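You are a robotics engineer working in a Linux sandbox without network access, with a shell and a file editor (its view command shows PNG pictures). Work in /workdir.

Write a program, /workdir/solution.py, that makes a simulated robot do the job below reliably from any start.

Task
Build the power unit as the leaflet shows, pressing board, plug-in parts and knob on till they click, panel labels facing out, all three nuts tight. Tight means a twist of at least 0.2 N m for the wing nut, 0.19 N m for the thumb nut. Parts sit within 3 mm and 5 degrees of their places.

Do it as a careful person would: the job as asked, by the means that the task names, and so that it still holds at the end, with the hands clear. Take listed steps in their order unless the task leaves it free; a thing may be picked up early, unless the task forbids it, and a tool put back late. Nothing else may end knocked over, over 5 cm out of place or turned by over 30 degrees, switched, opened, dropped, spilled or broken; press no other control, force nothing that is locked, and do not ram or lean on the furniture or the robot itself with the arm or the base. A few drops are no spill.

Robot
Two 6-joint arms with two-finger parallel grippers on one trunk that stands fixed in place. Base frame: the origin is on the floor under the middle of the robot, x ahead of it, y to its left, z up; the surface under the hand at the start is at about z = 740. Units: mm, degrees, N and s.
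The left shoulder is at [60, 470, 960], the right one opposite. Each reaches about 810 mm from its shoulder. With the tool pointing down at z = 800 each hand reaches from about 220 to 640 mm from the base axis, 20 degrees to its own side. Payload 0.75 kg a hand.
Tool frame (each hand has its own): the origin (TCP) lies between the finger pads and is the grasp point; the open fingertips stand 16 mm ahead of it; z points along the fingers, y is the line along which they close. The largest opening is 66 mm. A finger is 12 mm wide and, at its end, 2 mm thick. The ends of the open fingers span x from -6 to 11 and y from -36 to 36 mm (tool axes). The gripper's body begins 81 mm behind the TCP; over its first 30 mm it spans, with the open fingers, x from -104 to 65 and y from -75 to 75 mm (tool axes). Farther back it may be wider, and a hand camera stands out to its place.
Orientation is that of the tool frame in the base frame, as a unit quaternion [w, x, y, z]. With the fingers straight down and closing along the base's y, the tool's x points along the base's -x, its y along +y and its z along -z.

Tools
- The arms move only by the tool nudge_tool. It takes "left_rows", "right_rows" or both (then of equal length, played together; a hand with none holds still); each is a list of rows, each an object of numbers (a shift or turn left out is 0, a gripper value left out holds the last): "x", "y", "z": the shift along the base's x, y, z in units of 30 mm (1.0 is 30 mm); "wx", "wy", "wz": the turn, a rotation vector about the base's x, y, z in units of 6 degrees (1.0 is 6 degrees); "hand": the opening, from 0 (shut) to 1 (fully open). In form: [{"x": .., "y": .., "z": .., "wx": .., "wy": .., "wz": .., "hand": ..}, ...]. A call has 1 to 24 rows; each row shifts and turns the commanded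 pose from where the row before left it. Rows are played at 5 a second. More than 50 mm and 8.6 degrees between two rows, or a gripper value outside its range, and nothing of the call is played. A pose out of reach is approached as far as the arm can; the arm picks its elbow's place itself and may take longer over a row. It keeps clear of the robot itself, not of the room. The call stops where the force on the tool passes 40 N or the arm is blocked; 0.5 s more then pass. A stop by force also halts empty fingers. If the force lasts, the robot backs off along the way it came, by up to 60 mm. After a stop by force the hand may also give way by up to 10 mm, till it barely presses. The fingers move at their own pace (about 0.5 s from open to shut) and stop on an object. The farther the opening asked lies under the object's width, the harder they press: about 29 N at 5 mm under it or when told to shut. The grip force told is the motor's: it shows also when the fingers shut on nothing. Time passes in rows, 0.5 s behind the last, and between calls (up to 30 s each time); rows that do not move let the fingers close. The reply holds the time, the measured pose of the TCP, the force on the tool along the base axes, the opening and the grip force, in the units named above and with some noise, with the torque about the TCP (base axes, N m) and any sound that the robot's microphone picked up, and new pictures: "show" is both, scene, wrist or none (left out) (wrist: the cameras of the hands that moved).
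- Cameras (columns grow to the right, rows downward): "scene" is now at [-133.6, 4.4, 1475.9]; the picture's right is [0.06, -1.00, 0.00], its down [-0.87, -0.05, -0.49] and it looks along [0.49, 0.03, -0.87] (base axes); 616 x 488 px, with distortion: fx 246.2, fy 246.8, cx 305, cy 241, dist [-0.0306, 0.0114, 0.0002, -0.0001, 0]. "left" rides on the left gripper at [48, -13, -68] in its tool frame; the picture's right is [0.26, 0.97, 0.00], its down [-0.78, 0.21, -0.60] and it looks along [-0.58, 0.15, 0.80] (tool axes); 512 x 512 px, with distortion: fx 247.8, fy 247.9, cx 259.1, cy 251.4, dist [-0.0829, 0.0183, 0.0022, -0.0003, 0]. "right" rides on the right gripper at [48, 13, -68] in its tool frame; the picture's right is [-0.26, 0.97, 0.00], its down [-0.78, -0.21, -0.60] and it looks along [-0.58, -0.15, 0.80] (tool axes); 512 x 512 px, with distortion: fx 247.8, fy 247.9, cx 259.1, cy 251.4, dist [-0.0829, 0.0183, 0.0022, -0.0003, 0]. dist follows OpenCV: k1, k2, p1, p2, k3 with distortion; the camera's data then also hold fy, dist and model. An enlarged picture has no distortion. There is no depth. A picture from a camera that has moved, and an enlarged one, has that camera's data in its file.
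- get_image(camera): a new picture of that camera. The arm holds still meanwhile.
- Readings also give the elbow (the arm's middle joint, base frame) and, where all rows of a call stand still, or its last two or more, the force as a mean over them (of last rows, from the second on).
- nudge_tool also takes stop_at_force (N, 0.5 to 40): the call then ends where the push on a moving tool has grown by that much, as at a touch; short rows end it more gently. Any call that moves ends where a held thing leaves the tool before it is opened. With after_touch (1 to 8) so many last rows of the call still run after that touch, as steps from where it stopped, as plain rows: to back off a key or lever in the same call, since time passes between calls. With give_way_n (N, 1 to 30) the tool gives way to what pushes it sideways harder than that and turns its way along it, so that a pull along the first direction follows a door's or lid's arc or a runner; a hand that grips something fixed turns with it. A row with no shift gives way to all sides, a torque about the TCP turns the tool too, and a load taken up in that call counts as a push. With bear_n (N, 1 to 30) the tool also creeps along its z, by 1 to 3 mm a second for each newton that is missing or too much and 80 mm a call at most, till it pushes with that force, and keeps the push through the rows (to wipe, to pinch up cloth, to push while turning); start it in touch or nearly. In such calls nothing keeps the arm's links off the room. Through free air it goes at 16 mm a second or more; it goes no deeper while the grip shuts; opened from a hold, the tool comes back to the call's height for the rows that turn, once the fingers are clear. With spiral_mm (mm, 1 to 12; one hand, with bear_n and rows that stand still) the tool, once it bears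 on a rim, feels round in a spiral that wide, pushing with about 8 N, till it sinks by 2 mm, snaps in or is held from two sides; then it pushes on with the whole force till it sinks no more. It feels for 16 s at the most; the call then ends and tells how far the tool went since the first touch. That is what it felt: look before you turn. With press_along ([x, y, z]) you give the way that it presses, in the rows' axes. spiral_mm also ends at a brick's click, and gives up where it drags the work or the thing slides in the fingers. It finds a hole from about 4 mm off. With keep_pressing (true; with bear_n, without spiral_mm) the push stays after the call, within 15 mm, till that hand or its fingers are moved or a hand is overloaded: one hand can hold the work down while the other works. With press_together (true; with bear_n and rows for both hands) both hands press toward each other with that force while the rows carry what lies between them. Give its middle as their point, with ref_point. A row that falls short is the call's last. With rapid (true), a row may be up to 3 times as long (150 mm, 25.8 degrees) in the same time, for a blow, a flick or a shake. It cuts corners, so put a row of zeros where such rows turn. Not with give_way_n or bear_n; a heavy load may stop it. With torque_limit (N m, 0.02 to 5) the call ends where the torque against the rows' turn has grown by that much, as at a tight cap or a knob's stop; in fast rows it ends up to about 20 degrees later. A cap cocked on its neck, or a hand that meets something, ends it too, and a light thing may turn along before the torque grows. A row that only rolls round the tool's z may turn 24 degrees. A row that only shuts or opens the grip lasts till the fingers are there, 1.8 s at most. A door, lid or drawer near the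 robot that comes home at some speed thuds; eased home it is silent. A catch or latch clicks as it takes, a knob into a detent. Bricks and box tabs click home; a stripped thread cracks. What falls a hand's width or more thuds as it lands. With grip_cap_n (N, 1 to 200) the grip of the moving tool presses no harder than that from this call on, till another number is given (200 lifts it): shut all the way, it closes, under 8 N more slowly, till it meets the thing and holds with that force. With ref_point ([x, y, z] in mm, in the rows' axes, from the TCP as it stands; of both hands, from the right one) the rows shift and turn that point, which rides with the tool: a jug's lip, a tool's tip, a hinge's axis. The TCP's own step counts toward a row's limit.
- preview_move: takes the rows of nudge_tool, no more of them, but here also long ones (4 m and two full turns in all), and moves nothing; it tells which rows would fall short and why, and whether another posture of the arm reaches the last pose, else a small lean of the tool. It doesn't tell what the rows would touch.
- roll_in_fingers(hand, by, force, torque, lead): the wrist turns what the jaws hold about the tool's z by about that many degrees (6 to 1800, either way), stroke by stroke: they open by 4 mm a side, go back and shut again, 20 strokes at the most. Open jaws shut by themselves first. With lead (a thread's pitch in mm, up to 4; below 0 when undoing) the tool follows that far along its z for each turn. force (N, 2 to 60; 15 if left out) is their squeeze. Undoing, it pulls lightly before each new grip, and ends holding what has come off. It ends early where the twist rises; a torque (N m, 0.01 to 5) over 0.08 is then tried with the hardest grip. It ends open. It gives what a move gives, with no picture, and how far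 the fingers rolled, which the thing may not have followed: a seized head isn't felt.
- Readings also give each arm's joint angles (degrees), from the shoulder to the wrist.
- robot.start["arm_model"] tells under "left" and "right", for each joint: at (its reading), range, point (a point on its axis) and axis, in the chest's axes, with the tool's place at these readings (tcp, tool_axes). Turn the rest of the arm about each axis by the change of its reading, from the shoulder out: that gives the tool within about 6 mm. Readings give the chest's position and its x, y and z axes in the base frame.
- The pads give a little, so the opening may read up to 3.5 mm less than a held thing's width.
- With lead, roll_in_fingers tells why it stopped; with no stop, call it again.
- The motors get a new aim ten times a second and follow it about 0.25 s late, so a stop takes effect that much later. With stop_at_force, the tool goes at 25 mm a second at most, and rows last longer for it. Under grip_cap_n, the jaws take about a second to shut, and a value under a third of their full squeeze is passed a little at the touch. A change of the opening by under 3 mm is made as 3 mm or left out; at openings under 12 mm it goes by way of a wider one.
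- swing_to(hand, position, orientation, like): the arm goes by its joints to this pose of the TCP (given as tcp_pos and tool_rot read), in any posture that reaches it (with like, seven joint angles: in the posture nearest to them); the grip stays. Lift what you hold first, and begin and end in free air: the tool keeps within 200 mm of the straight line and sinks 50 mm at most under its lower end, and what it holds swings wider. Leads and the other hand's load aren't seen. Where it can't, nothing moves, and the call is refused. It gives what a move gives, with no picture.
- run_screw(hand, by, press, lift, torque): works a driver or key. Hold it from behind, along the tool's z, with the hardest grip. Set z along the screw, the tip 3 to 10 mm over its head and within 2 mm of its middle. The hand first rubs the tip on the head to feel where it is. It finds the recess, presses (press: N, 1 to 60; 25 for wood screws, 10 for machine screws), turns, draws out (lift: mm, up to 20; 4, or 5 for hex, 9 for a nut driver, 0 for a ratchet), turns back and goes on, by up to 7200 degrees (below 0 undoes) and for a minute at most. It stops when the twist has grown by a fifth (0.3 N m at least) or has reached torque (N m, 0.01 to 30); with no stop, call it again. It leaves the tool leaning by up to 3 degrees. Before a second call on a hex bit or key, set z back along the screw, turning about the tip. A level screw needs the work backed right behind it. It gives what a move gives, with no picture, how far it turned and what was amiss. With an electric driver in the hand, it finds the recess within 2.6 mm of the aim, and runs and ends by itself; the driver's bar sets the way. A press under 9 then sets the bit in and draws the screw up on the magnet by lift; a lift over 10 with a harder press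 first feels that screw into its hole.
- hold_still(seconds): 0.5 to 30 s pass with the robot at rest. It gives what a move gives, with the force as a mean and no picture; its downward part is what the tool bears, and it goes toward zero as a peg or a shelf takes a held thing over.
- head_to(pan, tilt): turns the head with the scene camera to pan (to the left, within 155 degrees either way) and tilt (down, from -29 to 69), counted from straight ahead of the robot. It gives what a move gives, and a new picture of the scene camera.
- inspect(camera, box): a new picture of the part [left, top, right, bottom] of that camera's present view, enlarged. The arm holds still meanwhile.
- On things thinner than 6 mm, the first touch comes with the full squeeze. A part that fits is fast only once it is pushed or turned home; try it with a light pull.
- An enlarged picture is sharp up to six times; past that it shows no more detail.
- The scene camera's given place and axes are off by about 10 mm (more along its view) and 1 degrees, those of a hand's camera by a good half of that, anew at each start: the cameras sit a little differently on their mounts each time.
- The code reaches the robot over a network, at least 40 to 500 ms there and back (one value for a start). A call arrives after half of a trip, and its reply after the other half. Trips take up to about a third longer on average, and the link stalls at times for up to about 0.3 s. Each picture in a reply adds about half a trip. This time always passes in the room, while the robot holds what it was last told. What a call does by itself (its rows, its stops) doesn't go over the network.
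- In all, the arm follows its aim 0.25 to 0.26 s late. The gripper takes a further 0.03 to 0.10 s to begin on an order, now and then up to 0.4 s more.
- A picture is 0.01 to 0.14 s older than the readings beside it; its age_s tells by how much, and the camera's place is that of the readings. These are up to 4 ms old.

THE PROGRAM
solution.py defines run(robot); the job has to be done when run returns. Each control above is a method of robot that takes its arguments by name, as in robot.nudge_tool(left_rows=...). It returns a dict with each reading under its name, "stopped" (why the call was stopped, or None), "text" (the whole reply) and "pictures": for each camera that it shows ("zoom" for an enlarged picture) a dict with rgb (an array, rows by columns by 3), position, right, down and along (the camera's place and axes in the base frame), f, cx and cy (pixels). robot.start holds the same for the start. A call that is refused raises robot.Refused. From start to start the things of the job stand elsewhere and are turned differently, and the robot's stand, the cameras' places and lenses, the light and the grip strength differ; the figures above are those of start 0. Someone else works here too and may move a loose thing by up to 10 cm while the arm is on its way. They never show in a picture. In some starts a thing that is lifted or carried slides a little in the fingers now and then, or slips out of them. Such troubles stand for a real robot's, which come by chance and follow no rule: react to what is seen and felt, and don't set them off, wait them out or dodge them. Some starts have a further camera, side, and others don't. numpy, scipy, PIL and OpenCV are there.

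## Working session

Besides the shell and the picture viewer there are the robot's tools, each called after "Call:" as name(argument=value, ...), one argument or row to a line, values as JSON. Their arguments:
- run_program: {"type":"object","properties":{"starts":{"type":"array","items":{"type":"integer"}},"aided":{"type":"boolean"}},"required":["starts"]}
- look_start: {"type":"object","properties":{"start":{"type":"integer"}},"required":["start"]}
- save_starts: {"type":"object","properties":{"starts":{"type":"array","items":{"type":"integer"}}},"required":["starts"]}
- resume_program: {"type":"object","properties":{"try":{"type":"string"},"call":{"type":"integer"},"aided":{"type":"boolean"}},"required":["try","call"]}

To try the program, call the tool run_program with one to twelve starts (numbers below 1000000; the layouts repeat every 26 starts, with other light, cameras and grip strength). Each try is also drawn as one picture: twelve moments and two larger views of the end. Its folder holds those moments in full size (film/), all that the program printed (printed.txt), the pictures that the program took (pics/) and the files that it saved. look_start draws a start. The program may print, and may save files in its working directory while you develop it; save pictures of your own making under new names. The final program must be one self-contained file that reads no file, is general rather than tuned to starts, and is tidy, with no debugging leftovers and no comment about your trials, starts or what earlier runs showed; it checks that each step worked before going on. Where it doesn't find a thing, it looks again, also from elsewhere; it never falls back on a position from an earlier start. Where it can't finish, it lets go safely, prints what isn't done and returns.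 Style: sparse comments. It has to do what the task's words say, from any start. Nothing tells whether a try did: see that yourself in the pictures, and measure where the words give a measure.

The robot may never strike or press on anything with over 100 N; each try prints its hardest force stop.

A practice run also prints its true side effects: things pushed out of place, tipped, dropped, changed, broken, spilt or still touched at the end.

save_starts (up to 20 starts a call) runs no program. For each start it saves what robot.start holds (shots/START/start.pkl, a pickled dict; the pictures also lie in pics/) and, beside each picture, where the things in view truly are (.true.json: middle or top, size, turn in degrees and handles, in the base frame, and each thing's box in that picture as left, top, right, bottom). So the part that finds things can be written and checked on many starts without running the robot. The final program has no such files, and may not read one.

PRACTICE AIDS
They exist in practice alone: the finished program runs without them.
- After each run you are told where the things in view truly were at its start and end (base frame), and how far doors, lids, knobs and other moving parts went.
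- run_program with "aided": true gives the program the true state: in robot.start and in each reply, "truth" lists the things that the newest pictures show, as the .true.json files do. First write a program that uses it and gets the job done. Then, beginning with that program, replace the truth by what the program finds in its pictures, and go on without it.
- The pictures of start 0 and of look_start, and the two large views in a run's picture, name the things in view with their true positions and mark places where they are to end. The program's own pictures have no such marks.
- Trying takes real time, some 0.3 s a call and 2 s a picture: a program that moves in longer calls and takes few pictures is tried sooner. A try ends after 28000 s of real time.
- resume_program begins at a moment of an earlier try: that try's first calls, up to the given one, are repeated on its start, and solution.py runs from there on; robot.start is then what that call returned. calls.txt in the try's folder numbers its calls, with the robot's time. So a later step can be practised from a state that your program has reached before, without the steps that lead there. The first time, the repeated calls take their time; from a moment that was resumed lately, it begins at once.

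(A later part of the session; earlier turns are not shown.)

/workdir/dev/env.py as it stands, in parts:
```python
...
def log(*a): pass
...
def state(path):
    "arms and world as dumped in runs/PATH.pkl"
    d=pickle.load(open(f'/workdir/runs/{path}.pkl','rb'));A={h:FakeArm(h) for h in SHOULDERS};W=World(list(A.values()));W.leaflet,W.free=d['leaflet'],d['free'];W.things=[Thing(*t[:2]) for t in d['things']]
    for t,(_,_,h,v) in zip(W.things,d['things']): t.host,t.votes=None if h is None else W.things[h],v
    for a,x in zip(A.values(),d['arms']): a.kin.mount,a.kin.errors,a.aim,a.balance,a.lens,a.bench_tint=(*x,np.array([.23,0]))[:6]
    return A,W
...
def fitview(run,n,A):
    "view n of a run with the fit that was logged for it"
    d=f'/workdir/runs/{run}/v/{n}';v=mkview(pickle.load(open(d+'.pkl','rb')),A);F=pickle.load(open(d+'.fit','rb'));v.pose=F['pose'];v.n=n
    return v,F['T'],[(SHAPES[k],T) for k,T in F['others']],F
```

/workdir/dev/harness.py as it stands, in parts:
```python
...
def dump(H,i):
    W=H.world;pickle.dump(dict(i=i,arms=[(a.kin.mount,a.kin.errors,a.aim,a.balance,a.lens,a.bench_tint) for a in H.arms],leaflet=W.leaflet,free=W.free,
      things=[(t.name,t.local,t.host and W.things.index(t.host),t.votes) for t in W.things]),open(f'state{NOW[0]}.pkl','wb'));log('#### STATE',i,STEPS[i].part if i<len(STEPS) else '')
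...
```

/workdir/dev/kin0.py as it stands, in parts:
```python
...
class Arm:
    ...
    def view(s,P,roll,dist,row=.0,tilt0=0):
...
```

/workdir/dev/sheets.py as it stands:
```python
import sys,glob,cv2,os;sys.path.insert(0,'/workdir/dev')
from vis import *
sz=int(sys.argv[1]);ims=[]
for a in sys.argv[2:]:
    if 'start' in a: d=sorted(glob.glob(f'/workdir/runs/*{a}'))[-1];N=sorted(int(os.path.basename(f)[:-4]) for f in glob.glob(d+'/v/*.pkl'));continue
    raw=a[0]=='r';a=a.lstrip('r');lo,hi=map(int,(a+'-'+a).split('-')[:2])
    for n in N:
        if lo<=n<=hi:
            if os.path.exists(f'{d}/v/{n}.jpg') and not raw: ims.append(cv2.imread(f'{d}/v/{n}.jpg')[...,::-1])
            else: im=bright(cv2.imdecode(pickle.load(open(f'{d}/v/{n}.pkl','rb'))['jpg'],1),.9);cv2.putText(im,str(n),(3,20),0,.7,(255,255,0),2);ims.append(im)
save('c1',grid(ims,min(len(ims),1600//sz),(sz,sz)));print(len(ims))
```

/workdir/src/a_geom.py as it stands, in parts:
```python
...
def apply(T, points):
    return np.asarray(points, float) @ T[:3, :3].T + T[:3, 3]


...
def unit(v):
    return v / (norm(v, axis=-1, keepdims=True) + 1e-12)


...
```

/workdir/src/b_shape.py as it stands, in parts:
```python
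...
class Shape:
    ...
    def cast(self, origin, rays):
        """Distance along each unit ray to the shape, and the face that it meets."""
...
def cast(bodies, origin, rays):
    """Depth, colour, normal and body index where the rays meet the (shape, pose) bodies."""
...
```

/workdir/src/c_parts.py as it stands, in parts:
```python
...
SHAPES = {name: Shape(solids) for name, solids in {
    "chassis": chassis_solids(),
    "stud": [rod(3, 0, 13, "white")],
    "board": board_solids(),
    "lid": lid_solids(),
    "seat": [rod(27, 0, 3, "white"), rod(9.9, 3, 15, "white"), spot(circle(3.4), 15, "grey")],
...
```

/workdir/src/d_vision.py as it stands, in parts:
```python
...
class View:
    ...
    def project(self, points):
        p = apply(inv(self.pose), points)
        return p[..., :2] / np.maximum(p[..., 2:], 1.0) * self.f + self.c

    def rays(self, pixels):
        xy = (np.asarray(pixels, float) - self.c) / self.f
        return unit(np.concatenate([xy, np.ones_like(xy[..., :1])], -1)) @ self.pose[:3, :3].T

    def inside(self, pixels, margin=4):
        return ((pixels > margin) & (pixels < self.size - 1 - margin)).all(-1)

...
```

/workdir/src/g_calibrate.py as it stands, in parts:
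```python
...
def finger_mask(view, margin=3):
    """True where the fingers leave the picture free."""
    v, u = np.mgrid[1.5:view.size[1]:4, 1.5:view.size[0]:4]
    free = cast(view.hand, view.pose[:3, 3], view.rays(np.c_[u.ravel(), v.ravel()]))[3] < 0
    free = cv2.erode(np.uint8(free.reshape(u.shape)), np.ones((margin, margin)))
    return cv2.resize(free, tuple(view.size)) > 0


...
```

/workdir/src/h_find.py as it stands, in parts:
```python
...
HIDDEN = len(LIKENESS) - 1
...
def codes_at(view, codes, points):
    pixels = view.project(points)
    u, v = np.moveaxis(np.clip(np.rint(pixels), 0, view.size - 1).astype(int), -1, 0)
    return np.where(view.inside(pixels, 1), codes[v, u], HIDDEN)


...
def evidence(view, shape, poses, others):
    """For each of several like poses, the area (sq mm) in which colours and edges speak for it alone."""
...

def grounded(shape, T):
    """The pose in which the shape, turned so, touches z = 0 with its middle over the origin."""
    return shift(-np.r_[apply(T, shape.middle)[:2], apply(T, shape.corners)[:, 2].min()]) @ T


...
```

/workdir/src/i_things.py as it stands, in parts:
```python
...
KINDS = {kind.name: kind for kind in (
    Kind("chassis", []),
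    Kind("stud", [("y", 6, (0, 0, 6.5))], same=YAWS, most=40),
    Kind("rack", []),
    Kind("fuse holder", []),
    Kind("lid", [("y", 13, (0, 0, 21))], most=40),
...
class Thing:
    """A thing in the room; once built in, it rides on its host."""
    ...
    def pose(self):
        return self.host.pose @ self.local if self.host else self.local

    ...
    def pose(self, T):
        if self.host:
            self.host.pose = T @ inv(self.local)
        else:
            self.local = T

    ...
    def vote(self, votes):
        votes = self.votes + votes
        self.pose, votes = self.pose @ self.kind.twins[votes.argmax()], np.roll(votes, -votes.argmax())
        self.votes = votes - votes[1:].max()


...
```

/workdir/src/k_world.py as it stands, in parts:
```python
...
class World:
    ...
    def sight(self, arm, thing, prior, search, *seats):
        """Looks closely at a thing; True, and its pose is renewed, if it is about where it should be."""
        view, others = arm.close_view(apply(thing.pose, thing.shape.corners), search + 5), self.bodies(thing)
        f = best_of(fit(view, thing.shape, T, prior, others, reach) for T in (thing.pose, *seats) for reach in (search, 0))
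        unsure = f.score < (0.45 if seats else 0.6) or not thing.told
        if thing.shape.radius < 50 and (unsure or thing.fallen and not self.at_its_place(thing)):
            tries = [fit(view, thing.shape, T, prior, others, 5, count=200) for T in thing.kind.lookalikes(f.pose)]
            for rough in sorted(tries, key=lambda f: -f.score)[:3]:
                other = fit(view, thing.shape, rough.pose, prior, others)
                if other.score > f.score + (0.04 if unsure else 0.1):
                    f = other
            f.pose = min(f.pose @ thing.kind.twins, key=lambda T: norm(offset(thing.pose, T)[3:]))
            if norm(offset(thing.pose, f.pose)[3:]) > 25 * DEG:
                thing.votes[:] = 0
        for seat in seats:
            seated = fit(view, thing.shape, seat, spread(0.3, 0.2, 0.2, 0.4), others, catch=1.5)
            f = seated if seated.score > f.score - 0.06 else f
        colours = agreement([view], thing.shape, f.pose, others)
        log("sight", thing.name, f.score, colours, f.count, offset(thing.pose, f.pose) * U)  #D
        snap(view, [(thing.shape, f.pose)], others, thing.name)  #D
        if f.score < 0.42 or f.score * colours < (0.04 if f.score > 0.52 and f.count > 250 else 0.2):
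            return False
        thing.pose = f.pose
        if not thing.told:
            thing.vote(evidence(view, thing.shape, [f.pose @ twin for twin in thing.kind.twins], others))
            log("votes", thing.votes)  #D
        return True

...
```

```bash
cd /workdir && sed -n 300,440p src/k_world.py; cat dev/env.py | head -80
```

```text
        skewed = swung(tool, load.pose, [*SKEWS, *np.outer((-24, -12, 12, 24), tool[2, :3])]) + [raised(T, -12), raised(T, -20)]
        guesses = [(firm, rolled, 0, 1, 0.03),
                   (slid, swung(tool, load.squared(load.pose), SWINGS), 11, max(0.9 * load.score, 0.5), 0.06),
                   (askew, skewed, 11, 0.45 - doubt, 0.12)]
        f = fit(view, thing.shape, T, 100 * firm, others, catch=0.5) if load.seen else Fit(T)
        for prior, poses, search, poor, gain in guesses:
            if f.score < poor:
                other = max((fit(view, thing.shape, pose, prior, others, search, catch)
                             for pose, catch in product(poses, (3,) if search else (3, 1))), key=merit)
                if merit(other) > max(merit(f) + gain + doubt, 0.3):
                    f = other
                    if search:
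                        load.anchors[1:] = [inv(tool) @ f.pose]
                        log("anchor", offset(load.pose, load.anchors[1]) * U)  #D
        log("held", f.score, f.count, offset(load.pose, inv(tool) @ f.pose) * U, arm.width)  #D
        snap(view, [(thing.shape, f.pose)], others, "held")  #D
        load.seen = f.score > 0.3
        if load.seen:
            load.pose, load.score = inv(tool) @ f.pose, f.score
        thing.pose = arm.tool @ load.pose
        return load.seen

    def sight_unit(self, arm, search=0.0):
        """Renews the unit's pose as this camera sees it; False if too little of it is seen where it should be."""
        chassis, view = self.named("chassis"), arm.picture()
        frame = [chassis, *[thing for thing in map(self.named, LARGE) if thing.host][:1]]
        shape, others = joined([(thing.shape, inv(chassis.pose) @ thing.pose) for thing in frame]), self.bodies(*frame)
        prior, yaws = (spread(12, 2, 0.4, 6), (0, -3, 3, -6, 6)) if search > 10 else (spread(2, 2, 0.4, 0.7), [0])
        starts = [about(apply(arm.tool, PAD), rz(yaw * DEG)) @ chassis.pose for yaw in yaws]
        f = best_of(fit(view, shape, level(T), prior, others, reach, 2.5, 1000, T) for T, reach in product(starts, {0, search}))
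        log("unit", f.score, f.count, offset(chassis.pose, f.pose) * U)  #D
        snap(view, [(shape, f.pose)], others, "unit")  #D
        if f.score > (0.38 if norm(offset(chassis.pose, f.pose)[:3]) < 1.5 else 0.45) and f.count > 35:
            chassis.pose = f.pose
            return True
        return False

    def check_unit(self, arm):
        if not self.sight_unit(arm, 8):
            self.named("chassis").lost = True
            raise Trouble("the unit is not where it was")

    def find_panel(self, thing, finder, near):
        """The fit of a lost panel, which may stand in a slot, or lie or lean in the cells near."""
        shape, flat = thing.shape, FallenPanel(thing.name)
        places = [("rack", T) for _, T in STOCK["rack"]] + [(site.host, site.pose) for site in STEPS if site.part == thing.name]
        standing = best_of(finder.refine(shape, self.named(host).pose @ T @ shift(x, 0, 0) @ twin, spread(3, 0.4, 5, 2))
                           for (host, T), x, twin in product(places, (0, -20, 20), KINDS[thing.name].twins))
        leaning = [shift(0, 0, 1 - min(np.cos(a), 0) * PANEL_HEIGHT) @ rx(a) for a in PANEL_LEANS]
        level_rests = [raised(rest, floor) for rest, floor in product(flat.rests, (1, 19, 70))]
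        starts = [f.pose for rest in leaning + level_rests for f in finder.find(shape, [rest], near & grown(self.free, 8))[:1]]
        best = standing
        for _ in range(2):
            best = best_of([best, *[fit_leaning(finder.views, shape, T, finder.known) for T in starts]])
            starts = [best.pose @ shift(x, 0, 0) @ twin @ turned for x, twin, turned in
                      product((0, -30, 30), flat.twins, KINDS[thing.name].twins)]
        log("search", thing.name, standing.score, best.score, apply(best.pose, shape.middle), best.pose[2, :3] * 10)  #D
        return best if best.score > standing.score + 0.06 else standing

    def candidates(self, thing, views, near):
        """Fits of a lost thing in the cells near, the best first."""
        whole = [other for other in self.things if other is thing or thing.name == "chassis" and other.host]
        shape = joined([(other.shape, inv(thing.pose) @ other.pose) for other in whole])
        finder, heights = self.finder(views, *whole), self.relief(*whole).height(Finder.CELLS, True)
        if "panel" in thing.name:
            return [self.find_panel(thing, finder, near)]
        fits = finder.find(shape, thing.kind.rests, near & grown(grown(self.free, 8), -10) & ~finder.covered())
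        large = thing.name in LARGE
        for floor in (6, 13, 30, 70, 82)[:4 + large] if thing.fallen and (large or not fits or fits[0].score < 0.66) else ():
            area = near & grown(grown(abs(heights - floor) < 0.3 * floor + 3, -1), 4)
            fits += finder.find(shape, [raised(rest, floor) for rest in thing.kind.rests], area)
        if thing.fallen and large:
            starts = [f.pose for f in fits] + [raised(thing.pose, -fall) for fall in range(0, 130, 15)]
            best = best_of(fit_leaning(views, shape, T, finder.known) for T in starts)
            fits = [fit_leaning(views, shape, best.pose @ shift(x, 0, 0), finder.known) for x in range(-60, 61, 15)]
        log("search", thing.name, [(round(f.score, 2), *map(round, apply(f.pose, shape.middle))) for f in fits])  #D
        return sorted(fits, key=lambda f: -f.score)

    def examine(self, thing, pose):
        """Settles how a small part lies that is about at this pose, from close views all round."""
        shape, middle = thing.shape, apply(pose, thing.shape.middle)
        views = [self.face(middle, 150 + shape.radius, direction, self.arms).close_view(apply(pose, shape.corners), 30)
                 for direction in self.directions(middle, 4)]
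        f = fit_any_way(views, thing.kind, pose, self.bodies(thing))
        if len(thing.kind.flips) > 1:
            f.pose = right_way_up(views, thing, f.pose, self.bodies(thing))
        f.pose = thing.kind.settled(f.pose)
        log("examine", thing.name, f.score, apply(f.pose, shape.middle), f.pose[2, :3] * 10)  #D
        [snap(view, [(shape, f.pose)], self.bodies(thing), "examine") for view in views]  #D
        return f

    def search(self, thing):
        """Finds a thing again that is not where it was: nearby first, then anywhere."""
        last, views, radius = np.r_[thing.middle[:2], BENCH + 10], [], thing.shape.radius
        directions, best = self.directions(last, 6), Fit(thing.pose)
        thing.fallen |= not thing.on_bench
        if not thing.kind.lying:
            directions[:2] = self.sides(thing)
        for looks, reach, least in ((directions[:3], 150, 0.55), (directions[3:], 250, 0.52), ([], 2000, 0.42)):
            views += [self.face(last, 270 + radius, direction, self.arms).picture() for direction in looks]
            if not looks:
                self.make_way(None)
                views += self.look_around()
            near = (norm(Finder.CELLS - last[:2], axis=2) < reach) & within_reach(Finder.CELLS, 760)
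            for f in self.candidates(thing, views, near)[:3]:
                if radius < 50 and f.score > least - 0.2:
                    f = self.examine(thing, f.pose)
                best = best_of((best, f))
                if best.score > 0.55:
                    break
            if best.score > least:
                return thing.found(best.pose)
        thing.fallen = True
        raise Trouble(f"the {thing.name} is not to be found")

    def at_its_place(self, thing):
        return any(norm((self.named(site.host).pose @ site.pose - thing.pose)[:3, 3]) < 9
                   for site in STEPS if site.part == thing.name)

    def loose(self, *without):
        """The small parts that lie on the bench."""
        return [thing for thing in self.things
                if not thing.host and thing.shape.radius < 45 and thing.name != "fuse" and thing not in without]

    def route(self, thing, site, crowd=()):
        kind, goal = thing.kind, self.named(site.host).pose @ site.pose
        route = Route(self.arms, kind, self.relief(thing, *crowd), goal @ (ANY_TURN if site.torque else kind.same))
        if kind.lying:
            halfway = [rest for rest in kind.rests if abs(rest[2, 2]) < 0.5 and thing.pose[2, 2] < -0.2]
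            route.add_stops(self.free, [np.eye(4), *halfway, *thing.as_it_lies], [thing.middle, goal[:3, 3]], crowd)
        return route

    def route_aside(self, thing, footprint=np.zeros((0, 3)), ways=()):
        route, taken = Route(self.arms, thing.kind, self.relief(thing), np.zeros((0, 4, 4))), np.zeros_like(self.free)
        taken[cells_of(footprint)] = True
        route.add_stops(self.free & ~grown(taken, 8), ways or thing.as_it_lies or [np.eye(4)], [thing.middle])
        return route

    def route_upright(self, thing):
        """The route that leaves an overturned part as nearly upright as a hand can; it tips the rest of the way."""
        for tilt in np.array([0, 26, 36, 60, 75, 90]) * DEG:
import glob,pickle,json,sys,time
for _f in sorted(glob.glob('/workdir/src/*.py')): exec(compile(open(_f).read(),_f,'exec'))
sys.path.insert(0,'/workdir/dev')
from vis import stitch,save,grid,bright,plot
np.set_printoptions(precision=2,suppress=True,linewidth=200)
def draw(view,bodies,others=(),im=None,k=1,g=.7,col=None):
    if im is None: im=cv2.resize(bright(view.rgb,g),None,fx=k,fy=k,interpolation=cv2.INTER_CUBIC)
    for i,(s,T) in enumerate(bodies):
        if len(s.a)==0: continue
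        o=Outline(view,s,T,[b for j,b in enumerate(bodies) if j!=i]+list(others),2500)
        if not len(o): continue
        for p,sg in zip(o.place(T)[0],o.signed):
            cv2.circle(im,tuple(int(x) for x in ((p+.5)*k-.5)*16),10,col or ((255,0,0) if sg else (255,0,255)),-1,cv2.LINE_AA,4)
    return im
def lab(im,t):
    im=np.ascontiguousarray(im);cv2.putText(im,str(t),(3,16),0,.55,(0,0,0),4);cv2.putText(im,str(t),(3,16),0,.55,(255,255,0),1);return im
def ortho(views,poses,x0,x1,y0,y1,z,k=6,step=10,g=.8):
    Y,X=np.mgrid[y1:y0:-1/k,x0:x1:1/k];ims=[]
    for v,T in zip(views,poses):
        uv=v.project(apply(T,np.stack([X,Y,X*0+z],-1))).astype(np.float32)
        im=cv2.remap(v.rgb,uv[...,0],uv[...,1],cv2.INTER_CUBIC).astype(np.float32);im[~v.inside(uv)]=np.nan;ims.append(im)
    im=bright(np.nan_to_num(np.nanmedian(ims,0) if len(ims)>1 else ims[0]),g)
    for x in np.arange(np.ceil(x0/step)*step,x1,step):
        cv2.putText(im,'%g'%x,(int((x-x0)*k)-8,12),0,.4,(255,255,0),1)
        for y in np.arange(np.ceil(y0/step)*step,y1,step):
            cv2.drawMarker(im,(int(round((x-x0)*k)),int(round((y1-y)*k))),(255,0,0),0,5);cv2.putText(im,'%g'%y,(0,int((y1-y)*k)+4),0,.4,(255,255,0),1)
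    return im
def tune(make,P,free,views,poses,priors=None,others=None,it=(4,3,2.5,2.5),sig=1.5):
    """fit shape parameters and one pose per view"""
    P=dict(P);poses=list(poses);p0=list(poses);P0=dict(P)
    for width in it:
        sh=make(P);alt=[make({**P,k:P[k]+.01}) for k in free];n=len(free);N=n+6*len(views)
        H=np.zeros((N,N));g=np.zeros(N);sc=[]
        H[:n,:n]=np.eye(n)/sig**2;g[:n]=[(P0[k]-P[k])/sig**2 for k in free]
        for i,(v,T) in enumerate(zip(views,poses)):
            o=Outline(v,sh,T,others[i] if others else getattr(v,'hand',()),2500);s=slice(n+6*i,n+6*i+6)
            pr=spread(30,30,10,10) if priors is None else priors
            H[s,s]+=pr;g[s]+=pr@offset(T,p0[i])
            if len(o)<10: continue
            e,st,J=o.match(T,int(width+1),1,.7*width);A=np.zeros((len(e),N));A[:,s]=J
            for j,a in enumerate(alt):
                dp=((a.a-sh.a)[o.edge]*(1-o.along[:,None])+(a.b-sh.b)[o.edge]*o.along[:,None])/.01
                A[:,j]=((dp@T[:3,:3].T)*J[:,:3]).sum(1)
            w=o.weight*st/(1+(e/(.5*width))**2)**2*.3
            H+=(A*w[:,None]).T@A;g+=A.T@(w*e);sc.append(o.weight@(st/(1+(e/1.5)**4))/o.weight.sum())
        d=np.linalg.solve(H,g)
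        for j,k in enumerate(free): P[k]+=d[j]
        poses=[moved(T,d[n+6*i:n+6*i+6]) for i,T in enumerate(poses)]
    sd=np.sqrt(np.diag(np.linalg.inv(H)))
    print('scores',np.array(sc));print(', '.join(f'{k}={P[k]:.2f}'+('?' if sd[j]>.3 else '') for j,k in enumerate(free)))
    return P,poses
def truth(s):
    T={}
    for t in json.load(open(f'/workdir/shots/{s}/pics/000_scene.true.json'))['things']: T[t['name']+('2' if t['name'] in T else '')]=t
    return T
def readpose(r,h):
    q=r[h+'_tool_rot'];T=shift(r[h+'_tcp_pos']);T[:3,:3]=Rotation.from_quat([*q[1:],q[0]]).as_matrix();return T
class FakeArm:
    def __init__(s,side): s.balance=np.ones(3);s.side=side;s.kin=Kinematics(side);s.shoulder=shift(SHOULDERS[side])
    locate=Arm.locate
def mkview(l,A):
    v=View.__new__(View);v.rgb=cv2.imdecode(l['jpg'],1);v.f,v.c,v.read,v.q,v.width=l['f'],l['c'],l['read'],l['q'],l['width']
    v.size=np.array(v.rgb.shape[1::-1]);v.blurred={};v.shape=v.codes=None;v.arm=A[l['side']];return v.arm.locate(v)
def packview(v,**k): return dict(side=v.arm.side,jpg=cv2.imencode('.png',v.rgb)[1],f=v.f,c=v.c,read=v.read,q=v.q,width=v.width,**k)
def survey_data(s):
    L=pickle.load(open(glob.glob(f'/workdir/runs/01[78]_start{s}/log.pkl')[0],'rb'));A={h:FakeArm(h) for h in SHOULDERS}
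    try:
        for h,(m,e) in pickle.load(open(f'/workdir/dev/cal{s}.pkl','rb')).items(): A[h].kin.mount,A[h].kin.errors=m,e
    except FileNotFoundError: pass
    return A,[mkview(l,A) for l in L]
U=np.array([1,1,1,57.3,57.3,57.3])
def closeups():
    L,C=pickle.load(open('/workdir/runs/019_start18/log.pkl','rb'));A={h:FakeArm(h) for h in SHOULDERS};Z={}
    for h,(m,e) in C.items(): A[h].kin.mount,A[h].kin.errors=m,e
    for l in L: v=mkview(l,A);v.P=l.get('P');Z.setdefault(l['tag'],[]).append(v)
    return A,Z
def run_views(suffix,lo=0,hi=55,A=None):
    d=sorted(glob.glob(f'/workdir/runs/*{suffix}'))[-1];A=A or {h:FakeArm(h) for h in SHOULDERS};V=[]
    for n in sorted(int(os.path.basename(f)[:-4]) for f in glob.glob(d+'/v/*.pkl')):
        if lo<=n<=hi: V.append(mkview(pickle.load(open(f'{d}/v/{n}.pkl','rb')),A));V[-1].n=n
```

```bash
cd /workdir && sed -n 80,120p dev/env.py; sed -n 95,104p src/c_parts.py; sed -n 128,133p src/c_parts.py; sed -n 1,64p src/h_find.py; grep -n DECISIVE src/*.py | head -2; ls -d runs/05[0-8]_*/v | wc -l; ls -d runs/04*_*/v | wc -l
```

```text
        if lo<=n<=hi: V.append(mkview(pickle.load(open(f'{d}/v/{n}.pkl','rb')),A));V[-1].n=n
    return A,V
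NOTES=[]
def note(*a): NOTES.extend(a)
def log(*a): pass
def snap(*a): pass
def load_world(s,A=None):
    C,TH,lf,fr=pickle.load(open(f'/workdir/dev/W{s}.pkl','rb'));A=A or [FakeArm(h) for h in SHOULDERS]
    for a in A: a.kin.mount,a.kin.errors=C[a.side]
    W=World(A);W.things=[Thing(n,T) for n,T in TH];W.leaflet,W.free=lf,fr;return W
def checkpoint(*a): pass
def state(path):
    "arms and world as dumped in runs/PATH.pkl"
    d=pickle.load(open(f'/workdir/runs/{path}.pkl','rb'));A={h:FakeArm(h) for h in SHOULDERS};W=World(list(A.values()));W.leaflet,W.free=d['leaflet'],d['free'];W.things=[Thing(*t[:2]) for t in d['things']]
    for t,(_,_,h,v) in zip(W.things,d['things']): t.host,t.votes=None if h is None else W.things[h],v
    for a,x in zip(A.values(),d['arms']): a.kin.mount,a.kin.errors,a.aim,a.balance,a.lens,a.bench_tint=(*x,np.array([.23,0]))[:6]
    return A,W
def wrap(a): return (a+np.pi)%(2*np.pi)-np.pi
def fitview(run,n,A):
    "view n of a run with the fit that was logged for it"
    d=f'/workdir/runs/{run}/v/{n}';v=mkview(pickle.load(open(d+'.pkl','rb')),A);F=pickle.load(open(d+'.fit','rb'));v.pose=F['pose'];v.n=n
    return v,F['T'],[(SHAPES[k],T) for k,T in F['others']],F
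    along_z = [rod(7, -15.5, 15.5, "white", "s"), *cap, *[s.at(rx(np.pi)) for s in cap]]
    return [s.at(shift(0, 0, 7.1) @ ry(90 * DEG)) for s in along_z]


def panel_solids(colour, prints):
    plate = prism([(-121, 0), (121, 0), (124, 3), (124, 61.5), (-124, 61.5), (-124, 3)], -1, 1, colour)
    return [s.at(rx(90 * DEG)) for s in (plate, *prints)]


def stand_solids(length, width, x, y, gap, clip, height):
    "fan": [prism(rect(15, 50), 0, 50, "black"), spot(rect(8, 16, -25), 7.5, "white").at(ry(90 * DEG))],
    "front panel": panel_solids("white", [spot(rect(80, 25.5, -55, 34.7), 1.1, "black"),
                                          spot(rect(228, 3.2, 0, 7), 1.1, "teal")]),
    "rear panel": panel_solids("black", [prism(rect(60, 30, 60, 30), -1.1, -1, "white", "b"),
                                         *[prism(rect(4, 40, x, 30), -1.1, 1.1, "grey", "bt") for x in range(-105, -48, 8)]]),
    "knob": [rod(12.1, 0, 17, "orange"), rod(3.4, -0.05, 0, "copper", "b")],


# ---------------------------------------------------------------- finding things by their colours

def likeness_table():
    """For each colour code, how much it looks like each colour of the palette in any shade."""
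    look = (np.indices((32, 32, 32)).reshape(3, -1).T * 8 + 3.5) @ OPPONENT.T
    tint, own = look[:, None, 1:] / (look[:, None, :1] + 0.12), LOOKS[:, 1:] / (LOOKS[:, :1] + 0.12)
    strength = norm(own, axis=1)
    paler = ((tint - own) * unit(own)).sum(2)
    aside = norm(tint - own - paler[..., None] * unit(own), axis=2)
    shade = np.log(np.maximum(look[:, :1] + 0.1, 0.16) / (LOOKS[:, 0] + 0.1))
    off = ((paler / (0.15 + 0.2 * np.maximum(strength - 0.4, 0))) ** 2 + (aside / (0.14 + 0.03 * strength)) ** 2
           + (np.maximum(abs(shade + 0.17) - 0.38, 0) / 0.15) ** 2)
    return np.float32(np.vstack([1 / (1 + (off / 2.5) ** 2), np.zeros(len(LOOKS))]))


LIKENESS = likeness_table()
HIDDEN = len(LIKENESS) - 1
SIDES = dict(x=(1, 0, 0), y=(0, 1, 0), z=(0, 0, 1), Y=(0, -1, 0), Z=(0, 0, -1), d=(0, 1, -1))
SECOND_GUESSES = [[(20, 0), (-20, 0), (45, 0), (-45, 0), (90, 0)], [(180, 0), (0, -20), (0, 20), (0, -45), (0, 45), (180, 0)]]


def tint_of(colours):
    """How blue and how green colours are, whatever their brightness."""
    r, g, b = colours.T
    return np.c_[(b - r) / (b + r), 1 - (0.45 * r + 0.55 * b) / g]


def find_bench_tint(views):
    """The tint of the bench in the pictures of one camera."""
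    points, tints = np.mgrid[240:600:10, -300:700:10, BENCH:BENCH + 1].reshape(3, -1).T, []
    for view in views:
        pixels = view.project(points)
        u, v = np.int32(pixels[view.inside(pixels, 1)]).T
        tints.append(tint_of(view.rgb[v, u][finger_mask(view)[v, u]] + 1.0))
    tints = np.vstack(tints)
    return np.median(tints[tints[:, 0] > np.percentile(tints[:, 0], 35)], 0)


def colour_codes(view):
    """The picture's colours, balanced by the blue of the bench, with the fingers hidden."""
    if view.codes is None:
        sample = np.float32(view.rgb[::4, ::4]).reshape(-1, 3) + 1
        blue = (abs(tint_of(sample) - view.arm.bench_tint) < (0.09, 0.05)).all(1) & (sample[:, 1] > 60)
        if blue.mean() > 0.06:
            view.arm.balance = np.float32(PALETTE["bench"] / np.median(sample[blue], 0))
        level = np.uint16(np.minimum(cv2.GaussianBlur(view.rgb, (0, 0), 0.6) * view.arm.balance, 255)) >> 3
        view.codes = np.where(finger_mask(view), level @ np.uint16([1024, 32, 1]), np.uint16(HIDDEN))
    return view.codes


def codes_at(view, codes, points):
    pixels = view.project(points)
    u, v = np.moveaxis(np.clip(np.rint(pixels), 0, view.size - 1).astype(int), -1, 0)
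    return np.where(view.inside(pixels, 1), codes[v, u], HIDDEN)


def pixels_on(view, shape, T, count, margin=0.0):
    corners = view.project(apply(T, shape.corners))
    low, high = (np.clip(c, 0, view.size - 1) for c in (corners.min(0) - margin, corners.max(0) + margin))
    step = max(1, int(np.sqrt(np.prod(high - low) / count)))
    return np.mgrid[int(low[0]):int(high[0]) + 1:step, int(low[1]):int(high[1]) + 1:step].reshape(2, -1).T

src/i_things.py:8:DECISIVE = 20.0
src/i_things.py:202:        return (self.votes[0] - self.votes[1:] >= DECISIVE).all()
52
70
```

```bash
cd /workdir && cat > dev/lb.py <<'E'
exec(open('/workdir/dev/env.py').read())
rows=[]
AREA={'front panel':(-55,34.7,34,9),'rear panel':(60,30,24,11)}
def contrast(v,name,T,others):
    x,z,w,h=AREA[name];out=[]
    g=cv2.cvtColor(v.rgb,cv2.COLOR_RGB2GRAY);m=finger_mask(v)
    def level_at(P):
        P=apply(T,P);px=v.project(P);ok=v.inside(px,1);px=px[ok]
        if not len(px): return np.nan,0
        who=cast([(SHAPES[name],T),*others],v.pose[:3,3],v.rays(px))[3];u,w_=np.int32(np.rint(px)).T
        s=(who==0)&m[w_,u]
        return (np.median(g[w_,u][s]) if s.any() else np.nan),s.sum()
    X,Z=np.mgrid[-1:1:15j,-1:1:7j].reshape(2,-1)
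    a=level_at(np.c_[x+w*X,0*X,z+h*Z])
    b=level_at(np.c_[x+w*X,0*X,54+3*Z])
    return (*a,*b)
for d in sorted(glob.glob('/workdir/runs/0[45]*/v')):
    run=d.split('/')[-2];st=sorted(glob.glob(f'/workdir/runs/{run}/state*.pkl'))
    if not st: continue
    try: A,W=state(run+'/'+os.path.basename(st[0])[:-4])
    except Exception as e: continue
    for f in glob.glob(d+'/*.fit'):
        F=pickle.load(open(f,'rb'))
        if F['text'] not in AREA: continue
        n=int(os.path.basename(f)[:-4]);v,T,others,F=fitview(run,n,A);name=F['text']
        if T[2,2]<.95: continue
        label=T[:3,1]*(1 if 'rear' in name else -1);c=label@unit(v.pose[:3,3]-apply(T,SHAPES[name].middle))
        e=evidence(v,SHAPES[name],[T@t for t in KINDS[name].twins],others)
        rows.append((run,n,name[0],c,e[0]-e[1],*contrast(v,name,T,others),T[2,3]))
pickle.dump(rows,open('/tmp/lb.pkl','wb'))
E
time python3 dev/lb.py; cat > /tmp/lb2.py <<'E'
import pickle,numpy as np
R=pickle.load(open('/tmp/lb.pkl','rb'))
for nm in 'fr':
  for lo,hi in ((-1,-.25),(-.25,.25),(.25,1)):
    r=[x for x in R if x[2]==nm and lo<=x[3]<hi]
    e=np.array([x[4] for x in r]);k=np.array([np.log((x[5]+8)/(x[7]+8)) for x in r]);n=np.array([min(x[6],x[8]) for x in r])
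    print(nm,lo,hi,len(r),'old',np.percentile(e,[0,2,10,50,100]).round(),'new',np.nanpercentile(k,[0,2,10,50,90,98,100]).round(2),'n',np.percentile(n,[0,2,10,50]))
E
python3 /tmp/lb2.py
```

```text
Traceback (most recent call last):
  File "/workdir/dev/lb.py", line 28, in <module>
    e=evidence(v,SHAPES[name],[T@t for t in KINDS[name].twins],others)
  File "/workdir/src/h_find.py", line 92, in evidence
    lines = [Outline(view, shape, T, [*others, *view.hand], 5000) for T in poses]
             ~~~~~~~^^^^^^^^^^^^^^^^^^^^^^^^^^^^^^^^^^^^^^^^^^^^^
  File "/workdir/src/d_vision.py", line 93, in __init__
    step = (look[1] - look[0]) * contrast(look[..., :1].mean(0))
                                 ~~~~~~~~^^^^^^^^^^^^^^^^^^^^^^^
TypeError: contrast() missing 3 required positional arguments: 'name', 'T', and 'others'

real	0m1.094s
user	0m0.792s
sys	0m0.076s
Traceback (most recent call last):
  File "/tmp/lb2.py", line 2, in <module>
    R=pickle.load(open('/tmp/lb.pkl','rb'))
                  ~~~~^^^^^^^^^^^^^^^^^^^^
FileNotFoundError: [Errno 2] No such file or directory: '/tmp/lb.pkl'
```

```bash
cd /workdir && sed -i 's/def contrast(/def lcon(/; s/\*contrast(/*lcon(/' dev/lb.py && time python3 dev/lb.py && python3 /tmp/lb2.py
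```

```text
f -1 -0.25 6 old [ 254.  278.  373.  669. 1353.] new [-0.41 -0.41 -0.38 -0.2  -0.1  -0.06 -0.05] n [56. 57. 61. 85.]
f -0.25 0.25 104 old [-70. -24.  -2. 200. 686.] new [-1.73 -1.37 -1.3  -0.38 -0.01  0.    0.02] n [63.   64.06 70.   79.  ]
f 0.25 1 189 old [-190.  500.  821.  998. 1569.] new [-1.79 -1.7  -1.65 -1.52 -1.46 -1.11  0.22] n [ 59.    83.76  95.4  105.  ]
r -1 -0.25 84 old [-391.  539. 1269. 1511. 2009.] new [-0.58 -0.54 -0.38 -0.17 -0.07  0.    1.42] n [28.   42.66 56.   80.  ]
r -0.25 0.25 156 old [ -2.  22.  96. 235. 636.] new [-0.53 -0.45 -0.32  0.19  0.95  1.03  1.11] n [ 54.   61.2  77.  105. ]
r 0.25 1 71 old [-1157.  -288.   226.   664.  1471.] new [-0.87 -0.03  0.99  1.18  1.42  1.47  1.48] n [ 77.   88.2 105.  105. ]
real	0m50.529s
user	0m34.774s
sys	0m0.624s
```

```bash
cd /workdir && cat > /tmp/lb3.py <<'E'
import pickle,numpy as np
R=pickle.load(open('/tmp/lb.pkl','rb'))
for x in sorted(R):
    k=np.log((x[5]+8)/(x[7]+8))*(1 if x[2]=='r' else -1)
    if abs(x[3])>.25 and (x[4]<150 or (k-.6)*np.sign(x[3])<.3): print(x[0],x[1],x[2],'c %.2f old %.0f k %.2f z %.0f'%(x[3],x[4],k,x[9]),x[5:9])
for nm in 'fr':
  for lo in np.arange(-.25,.3,.05):
    r=[x for x in R if x[2]==nm and lo<=x[3]<lo+.05]
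    if r: print(nm,'%.2f'%lo,len(r),np.percentile([np.log((x[5]+8)/(x[7]+8)) for x in r],[0,10,50,90,100]).round(2))
E
python3 /tmp/lb3.py
```

```text
044_start63 1085 f c 0.49 old -86 k -0.22 z 746 (np.float64(90.0), np.int64(105), np.float64(71.0), np.int64(105))
044_start63 1448 f c 0.61 old -190 k -0.13 z 746 (np.float64(76.0), np.int64(105), np.float64(66.0), np.int64(105))
046_start201 230 r c 0.51 old -208 k -0.87 z 743 (np.float64(41.0), np.int64(105), np.float64(109.0), np.int64(105))
046_start201 241 r c 0.59 old -1157 k 0.00 z 744 (np.float64(36.0), np.int64(105), np.float64(36.0), np.int64(105))
046_start202 102 f c 0.32 old 198 k 0.25 z 744 (np.float64(96.0), np.int64(105), np.float64(126.0), np.int64(105))
046_start208 207 f c 0.30 old -54 k 0.15 z 745 (np.float64(102.0), np.int64(105), np.float64(120.0), np.int64(105))
046_start208 284 r c 0.27 old -47 k -0.02 z 737 (np.float64(56.0), np.int64(105), np.float64(57.0), np.int64(105))
046_start208 339 r c -0.53 old 1111 k 1.42 z 746 (np.float64(149.0), np.int64(103), np.float64(30.0), np.int64(63))
050_start343 1352 f c -0.54 old 1084 k 0.36 z 746 (np.float64(108.0), np.int64(91), np.float64(158.0), np.int64(66))
051_start376 1214 r c 0.32 old -339 k -0.04 z 744 (np.float64(36.0), np.int64(105), np.float64(38.0), np.int64(105))
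055_start395 1403 f c -0.53 old 626 k 0.41 z 746 (np.float64(106.0), np.int64(67), np.float64(164.0), np.int64(56))
058_start412 1308 r c 0.38 old -212 k 1.06 z 744 (np.float64(93.0), np.int64(105), np.float64(27.0), np.int64(105))
058_start412 1379 r c -0.54 old -391 k -0.17 z 746 (np.float64(24.0), np.int64(56), np.float64(30.0), np.int64(49))
059_start412 1384 r c -0.54 old -388 k -0.17 z 746 (np.float64(25.0), np.int64(65), np.float64(31.0), np.int64(56))
f -0.20 4 [-0.2  -0.19 -0.16 -0.14 -0.13]
f -0.15 11 [-0.77 -0.61 -0.47 -0.25 -0.2 ]
f -0.10 3 [-0.88 -0.87 -0.83 -0.69 -0.66]
f -0.05 2 [-0.01 -0.01 -0.    0.    0.  ]
f -0.00 18 [-0.26 -0.09 -0.01  0.    0.02]
f 0.05 49 [-1.73 -1.22 -0.45 -0.22 -0.15]
f 0.10 16 [-1.43 -1.37 -1.3  -0.86 -0.25]
f 0.20 1 [-0.19 -0.19 -0.19 -0.19 -0.19]
f 0.25 1 [-0.15 -0.15 -0.15 -0.15 -0.15]
r -0.20 1 [0.3 0.3 0.3 0.3 0.3]
r -0.15 12 [-0.46 -0.37 -0.05  0.35  0.36]
r -0.10 53 [-0.53 -0.37 -0.25 -0.08  0.39]
r -0.05 16 [-0.26 -0.23 -0.12 -0.04 -0.02]
r -0.00 1 [-0.07 -0.07 -0.07 -0.07 -0.07]
r 0.05 13 [0.13 0.22 0.4  0.79 0.91]
r 0.10 23 [0.3  0.51 0.74 0.91 1.03]
r 0.15 7 [0.73 0.78 0.99 1.09 1.11]
r 0.20 30 [0.75 0.87 0.93 0.99 1.01]
r 0.25 13 [-0.02  0.92  1.01  1.18  1.32]
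```

```bash
cd /workdir && cat dev/ed.py | head -20; python3 - <<'E'
import re
p='/workdir/src/h_find.py';s=open(p).read()
if 'def label_evidence' not in s:
    s=s.replace('''def grounded(shape, T):''','''def label_evidence(view, panel, others):
    """Votes for a standing panel's two ways round: does a label stand out from the face in view, whatever its shade?"""
    (x, side, z), poses, eye = LABELS[panel.name], panel.pose @ panel.kind.twins, view.pose[:3, 3]
    facing = side * poses[:, :3, 1] @ unit(eye - panel.middle)
    grey, levels = np.where(finger_mask(view), view.rgb.mean(2) + 8, HIDDEN), []
    for low, high in ((z - 9, z + 9), (51, 57)):
        points = apply(poses[facing.argmax()], np.mgrid[x - 15:x + 15:15j, 0:1, low:high:7j].reshape(3, -1).T)
        values = codes_at(view, grey, points)
        levels.append(values[(cast([(panel.shape, panel.pose), *others], eye, unit(points - eye))[3] == 0) & (values != HIDDEN)])
    if facing.max() < 0.2 or min(map(len, levels)) < 15:
        return np.zeros(2)
    step = side * np.log(np.median(levels[0]) / np.median(levels[1]))
    log("label", facing[0], step, *map(len, levels))  #D
    return 50.0 * np.sign(facing) * np.fix((step - 0.65) / 0.15)


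def grounded(shape, T):''')
    s=s.replace('''SECOND_GUESSES =''','''LABELS = {"front panel": (-55, -1, 34.7), "rear panel": (48, 1, 30)}
SECOND_GUESSES =''',1)
    open(p,'w').write(s)
p='/workdir/src/k_world.py';s=open(p).read()
s=s.replace('''            thing.vote(evidence(view, thing.shape, [f.pose @ twin for twin in thing.kind.twins], others))
''','''            thing.vote(evidence(view, thing.shape, f.pose @ thing.kind.twins, others) if thing.kind.lying
                       else label_evidence(view, thing, others))
''')
open(p,'w').write(s)
E
grep -n "lying" src/i_things.py; grep -n "def cast" -A6 src/b_shape.py; grep -n "def rays" -A6 src/d_vision.py
cat > dev/lb.py <<'E'
exec(open('/workdir/dev/env.py').read())
rows=[];LAST=[]
def log(*a):
    if a[0]=='label': LAST[:]=a[1:]
print([k for k in KINDS if not KINDS[k].lying])
for d in sorted(glob.glob('/workdir/runs/0[45]*/v')):
    run=d.split('/')[-2];st=sorted(glob.glob(f'/workdir/runs/{run}/state*.pkl'))
    if not st: continue
    try: A,W=state(run+'/'+os.path.basename(st[0])[:-4])
    except Exception as e: continue
    for f in glob.glob(d+'/*.fit'):
        F=pickle.load(open(f,'rb'))
        if F['text'] not in LABELS: continue
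        n=int(os.path.basename(f)[:-4]);v,T,others,F=fitview(run,n,A);name=F['text']
        if T[2,2]<.95: continue
        LAST[:]=[];e=label_evidence(v,Thing(name,T),others)
        if LAST: rows.append((run,n,name[0],*LAST,e[0],T[2,3]))
for nm in 'fr':
  for sg in (-1,1):
    r=[x for x in rows if x[2]==nm and x[3]*sg>0];print(nm,sg,len(r),np.percentile([x[4] for x in r],[0,2,10,50,90,98,100]))
for x in rows:
    if x[7]<=0: print(x[:3],np.array(x[3:]))
E
python3 dev/lb.py
```

```text
def sub(p,*pairs):
    p='/workdir/'+p;s=open(p).read()
    for a,b in zip(pairs[::2],pairs[1::2]):
        assert s.count(a)==1,(s.count(a),a)
        s=s.replace(a,b)
    open(p,'w').write(s)
def cut(p,a,b,new):
    "replace from marker a up to (not including) marker b; b=None: to the end"
    p='/workdir/'+p;s=open(p).read();assert s.count(a)==1,(s.count(a),a);i=s.index(a);j=s.index(b,i+1) if b else len(s)
    open(p,'w').write(s[:i]+new+s[j:])
47:    def __init__(self, name, pinches, same=1, alike=1, flips=1, lying="z", fallen="", most=180, last=180, room=30, rolls=False):
51:        self.prior = spread(6, 1.5, 0.7, 12) if lying else spread(1.5, 0.3, 0.12, 2)
52:        self.lying, self.rests = rests(self.shape, lying), rests(self.shape, lying + fallen)
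68:        """Of the poses that are as good as this one, the nearest to a known way of lying."""
89:                                for x, y in product(range(-112, 113, 14), (-2.2, 2.2))], lying="yY")
102:    Kind("front panel", [("y", 2, (0, 0, 42))], alike=2, lying="", most=30),
103:    Kind("rear panel", [("y", 2, (0, 0, 42))], alike=2, lying="", most=30),
108:         lying="zxy", fallen="Z"),
110:                       ("x", 26, (0, 0, 4.5), 2), ("y", 26, (0, 0, 4.5), 2)], alike=4, lying="zx", fallen="Z", rolls=True),
112:         alike=2, lying="zy", fallen="xZ"),
97:    def cast(self, origin, rays):
98-        """Distance along each unit ray to the shape, and the face that it meets."""
99-        depth, face = np.full(len(rays), np.inf), np.zeros(len(rays), int)
100-        to = self.balls[:, :3] - origin
101-        near = (to * to).sum(1)[:, None] - (to @ rays.T) ** 2 < self.balls[:, 3:] ** 2
102-        height = self.planes[:, :3] @ origin + self.planes[:, 3]
103-        for s in np.flatnonzero(near.any(1)):
--
119:def cast(bodies, origin, rays):
120-    """Depth, colour, normal and body index where the rays meet the (shape, pose) bodies."""
121-    depth, colour = np.full(len(rays), np.inf), np.zeros(len(rays), int)
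122-    normal, who = np.tile(UP, (len(rays), 1)), np.full(len(rays), -1)
123-    for k, (shape, T) in enumerate(bodies):
124-        to = apply(T, shape.middle) - origin
125-        i = np.flatnonzero(to @ to - (rays @ to) ** 2 < shape.radius ** 2)
49:    def rays(self, pixels):
50-        xy = (np.asarray(pixels, float) - self.c) / self.f
51-        return unit(np.concatenate([xy, np.ones_like(xy[..., :1])], -1)) @ self.pose[:3, :3].T
52-
53-    def inside(self, pixels, margin=4):
54-        return ((pixels > margin) & (pixels < self.size - 1 - margin)).all(-1)
55-
['front panel', 'rear panel']
f -1 6 [0.05 0.06 0.1  0.17 0.27 0.28 0.28]
f 1 190 [-0.05  0.25  1.44  1.51  1.64  1.69  1.81]
r -1 84 [-0.48 -0.44 -0.27 -0.08 -0.01  0.4   1.18]
r 1 101 [-0.9  -0.02  1.    1.19  1.41  1.46  1.47]
('044_start63', 1448, 'f') [   0.61    0.11  105.    105.   -150.    746.01]
('044_start63', 1085, 'f') [   0.49   -0.05  105.    105.   -200.    745.85]
('046_start200', 79, 'f') [   0.2     0.26  105.    105.   -100.    744.99]
('046_start201', 230, 'r') [   0.51   -0.9   105.    105.   -500.    743.46]
('046_start201', 241, 'r') [   0.59    0.    105.    105.   -200.    743.65]
('046_start202', 102, 'f') [   0.32    0.22  105.    105.   -100.    744.02]
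('046_start208', 207, 'f') [   0.3     0.15  105.    105.   -150.    745.02]
('046_start208', 284, 'r') [   0.27   -0.02  105.    105.   -200.    737.28]
('051_start376', 1214, 'r') [   0.32   -0.02  105.    105.   -200.    743.53]
('058_start412', 1379, 'r') [  -0.54    1.15  105.    105.   -150.    746.2 ]
('058_start412', 1308, 'r') [   0.38   -0.03  105.    105.   -200.    743.63]
('059_start412', 1384, 'r') [  -0.54    1.18  105.    105.   -150.    746.32]
```

```bash
cd /workdir && python3 dev/sheets.py 380 058_start412 1308 046_start200 79 046_start202 102 051_start376 1214 046_start208 207 284 046_start201 230 241
```

```text
8
```

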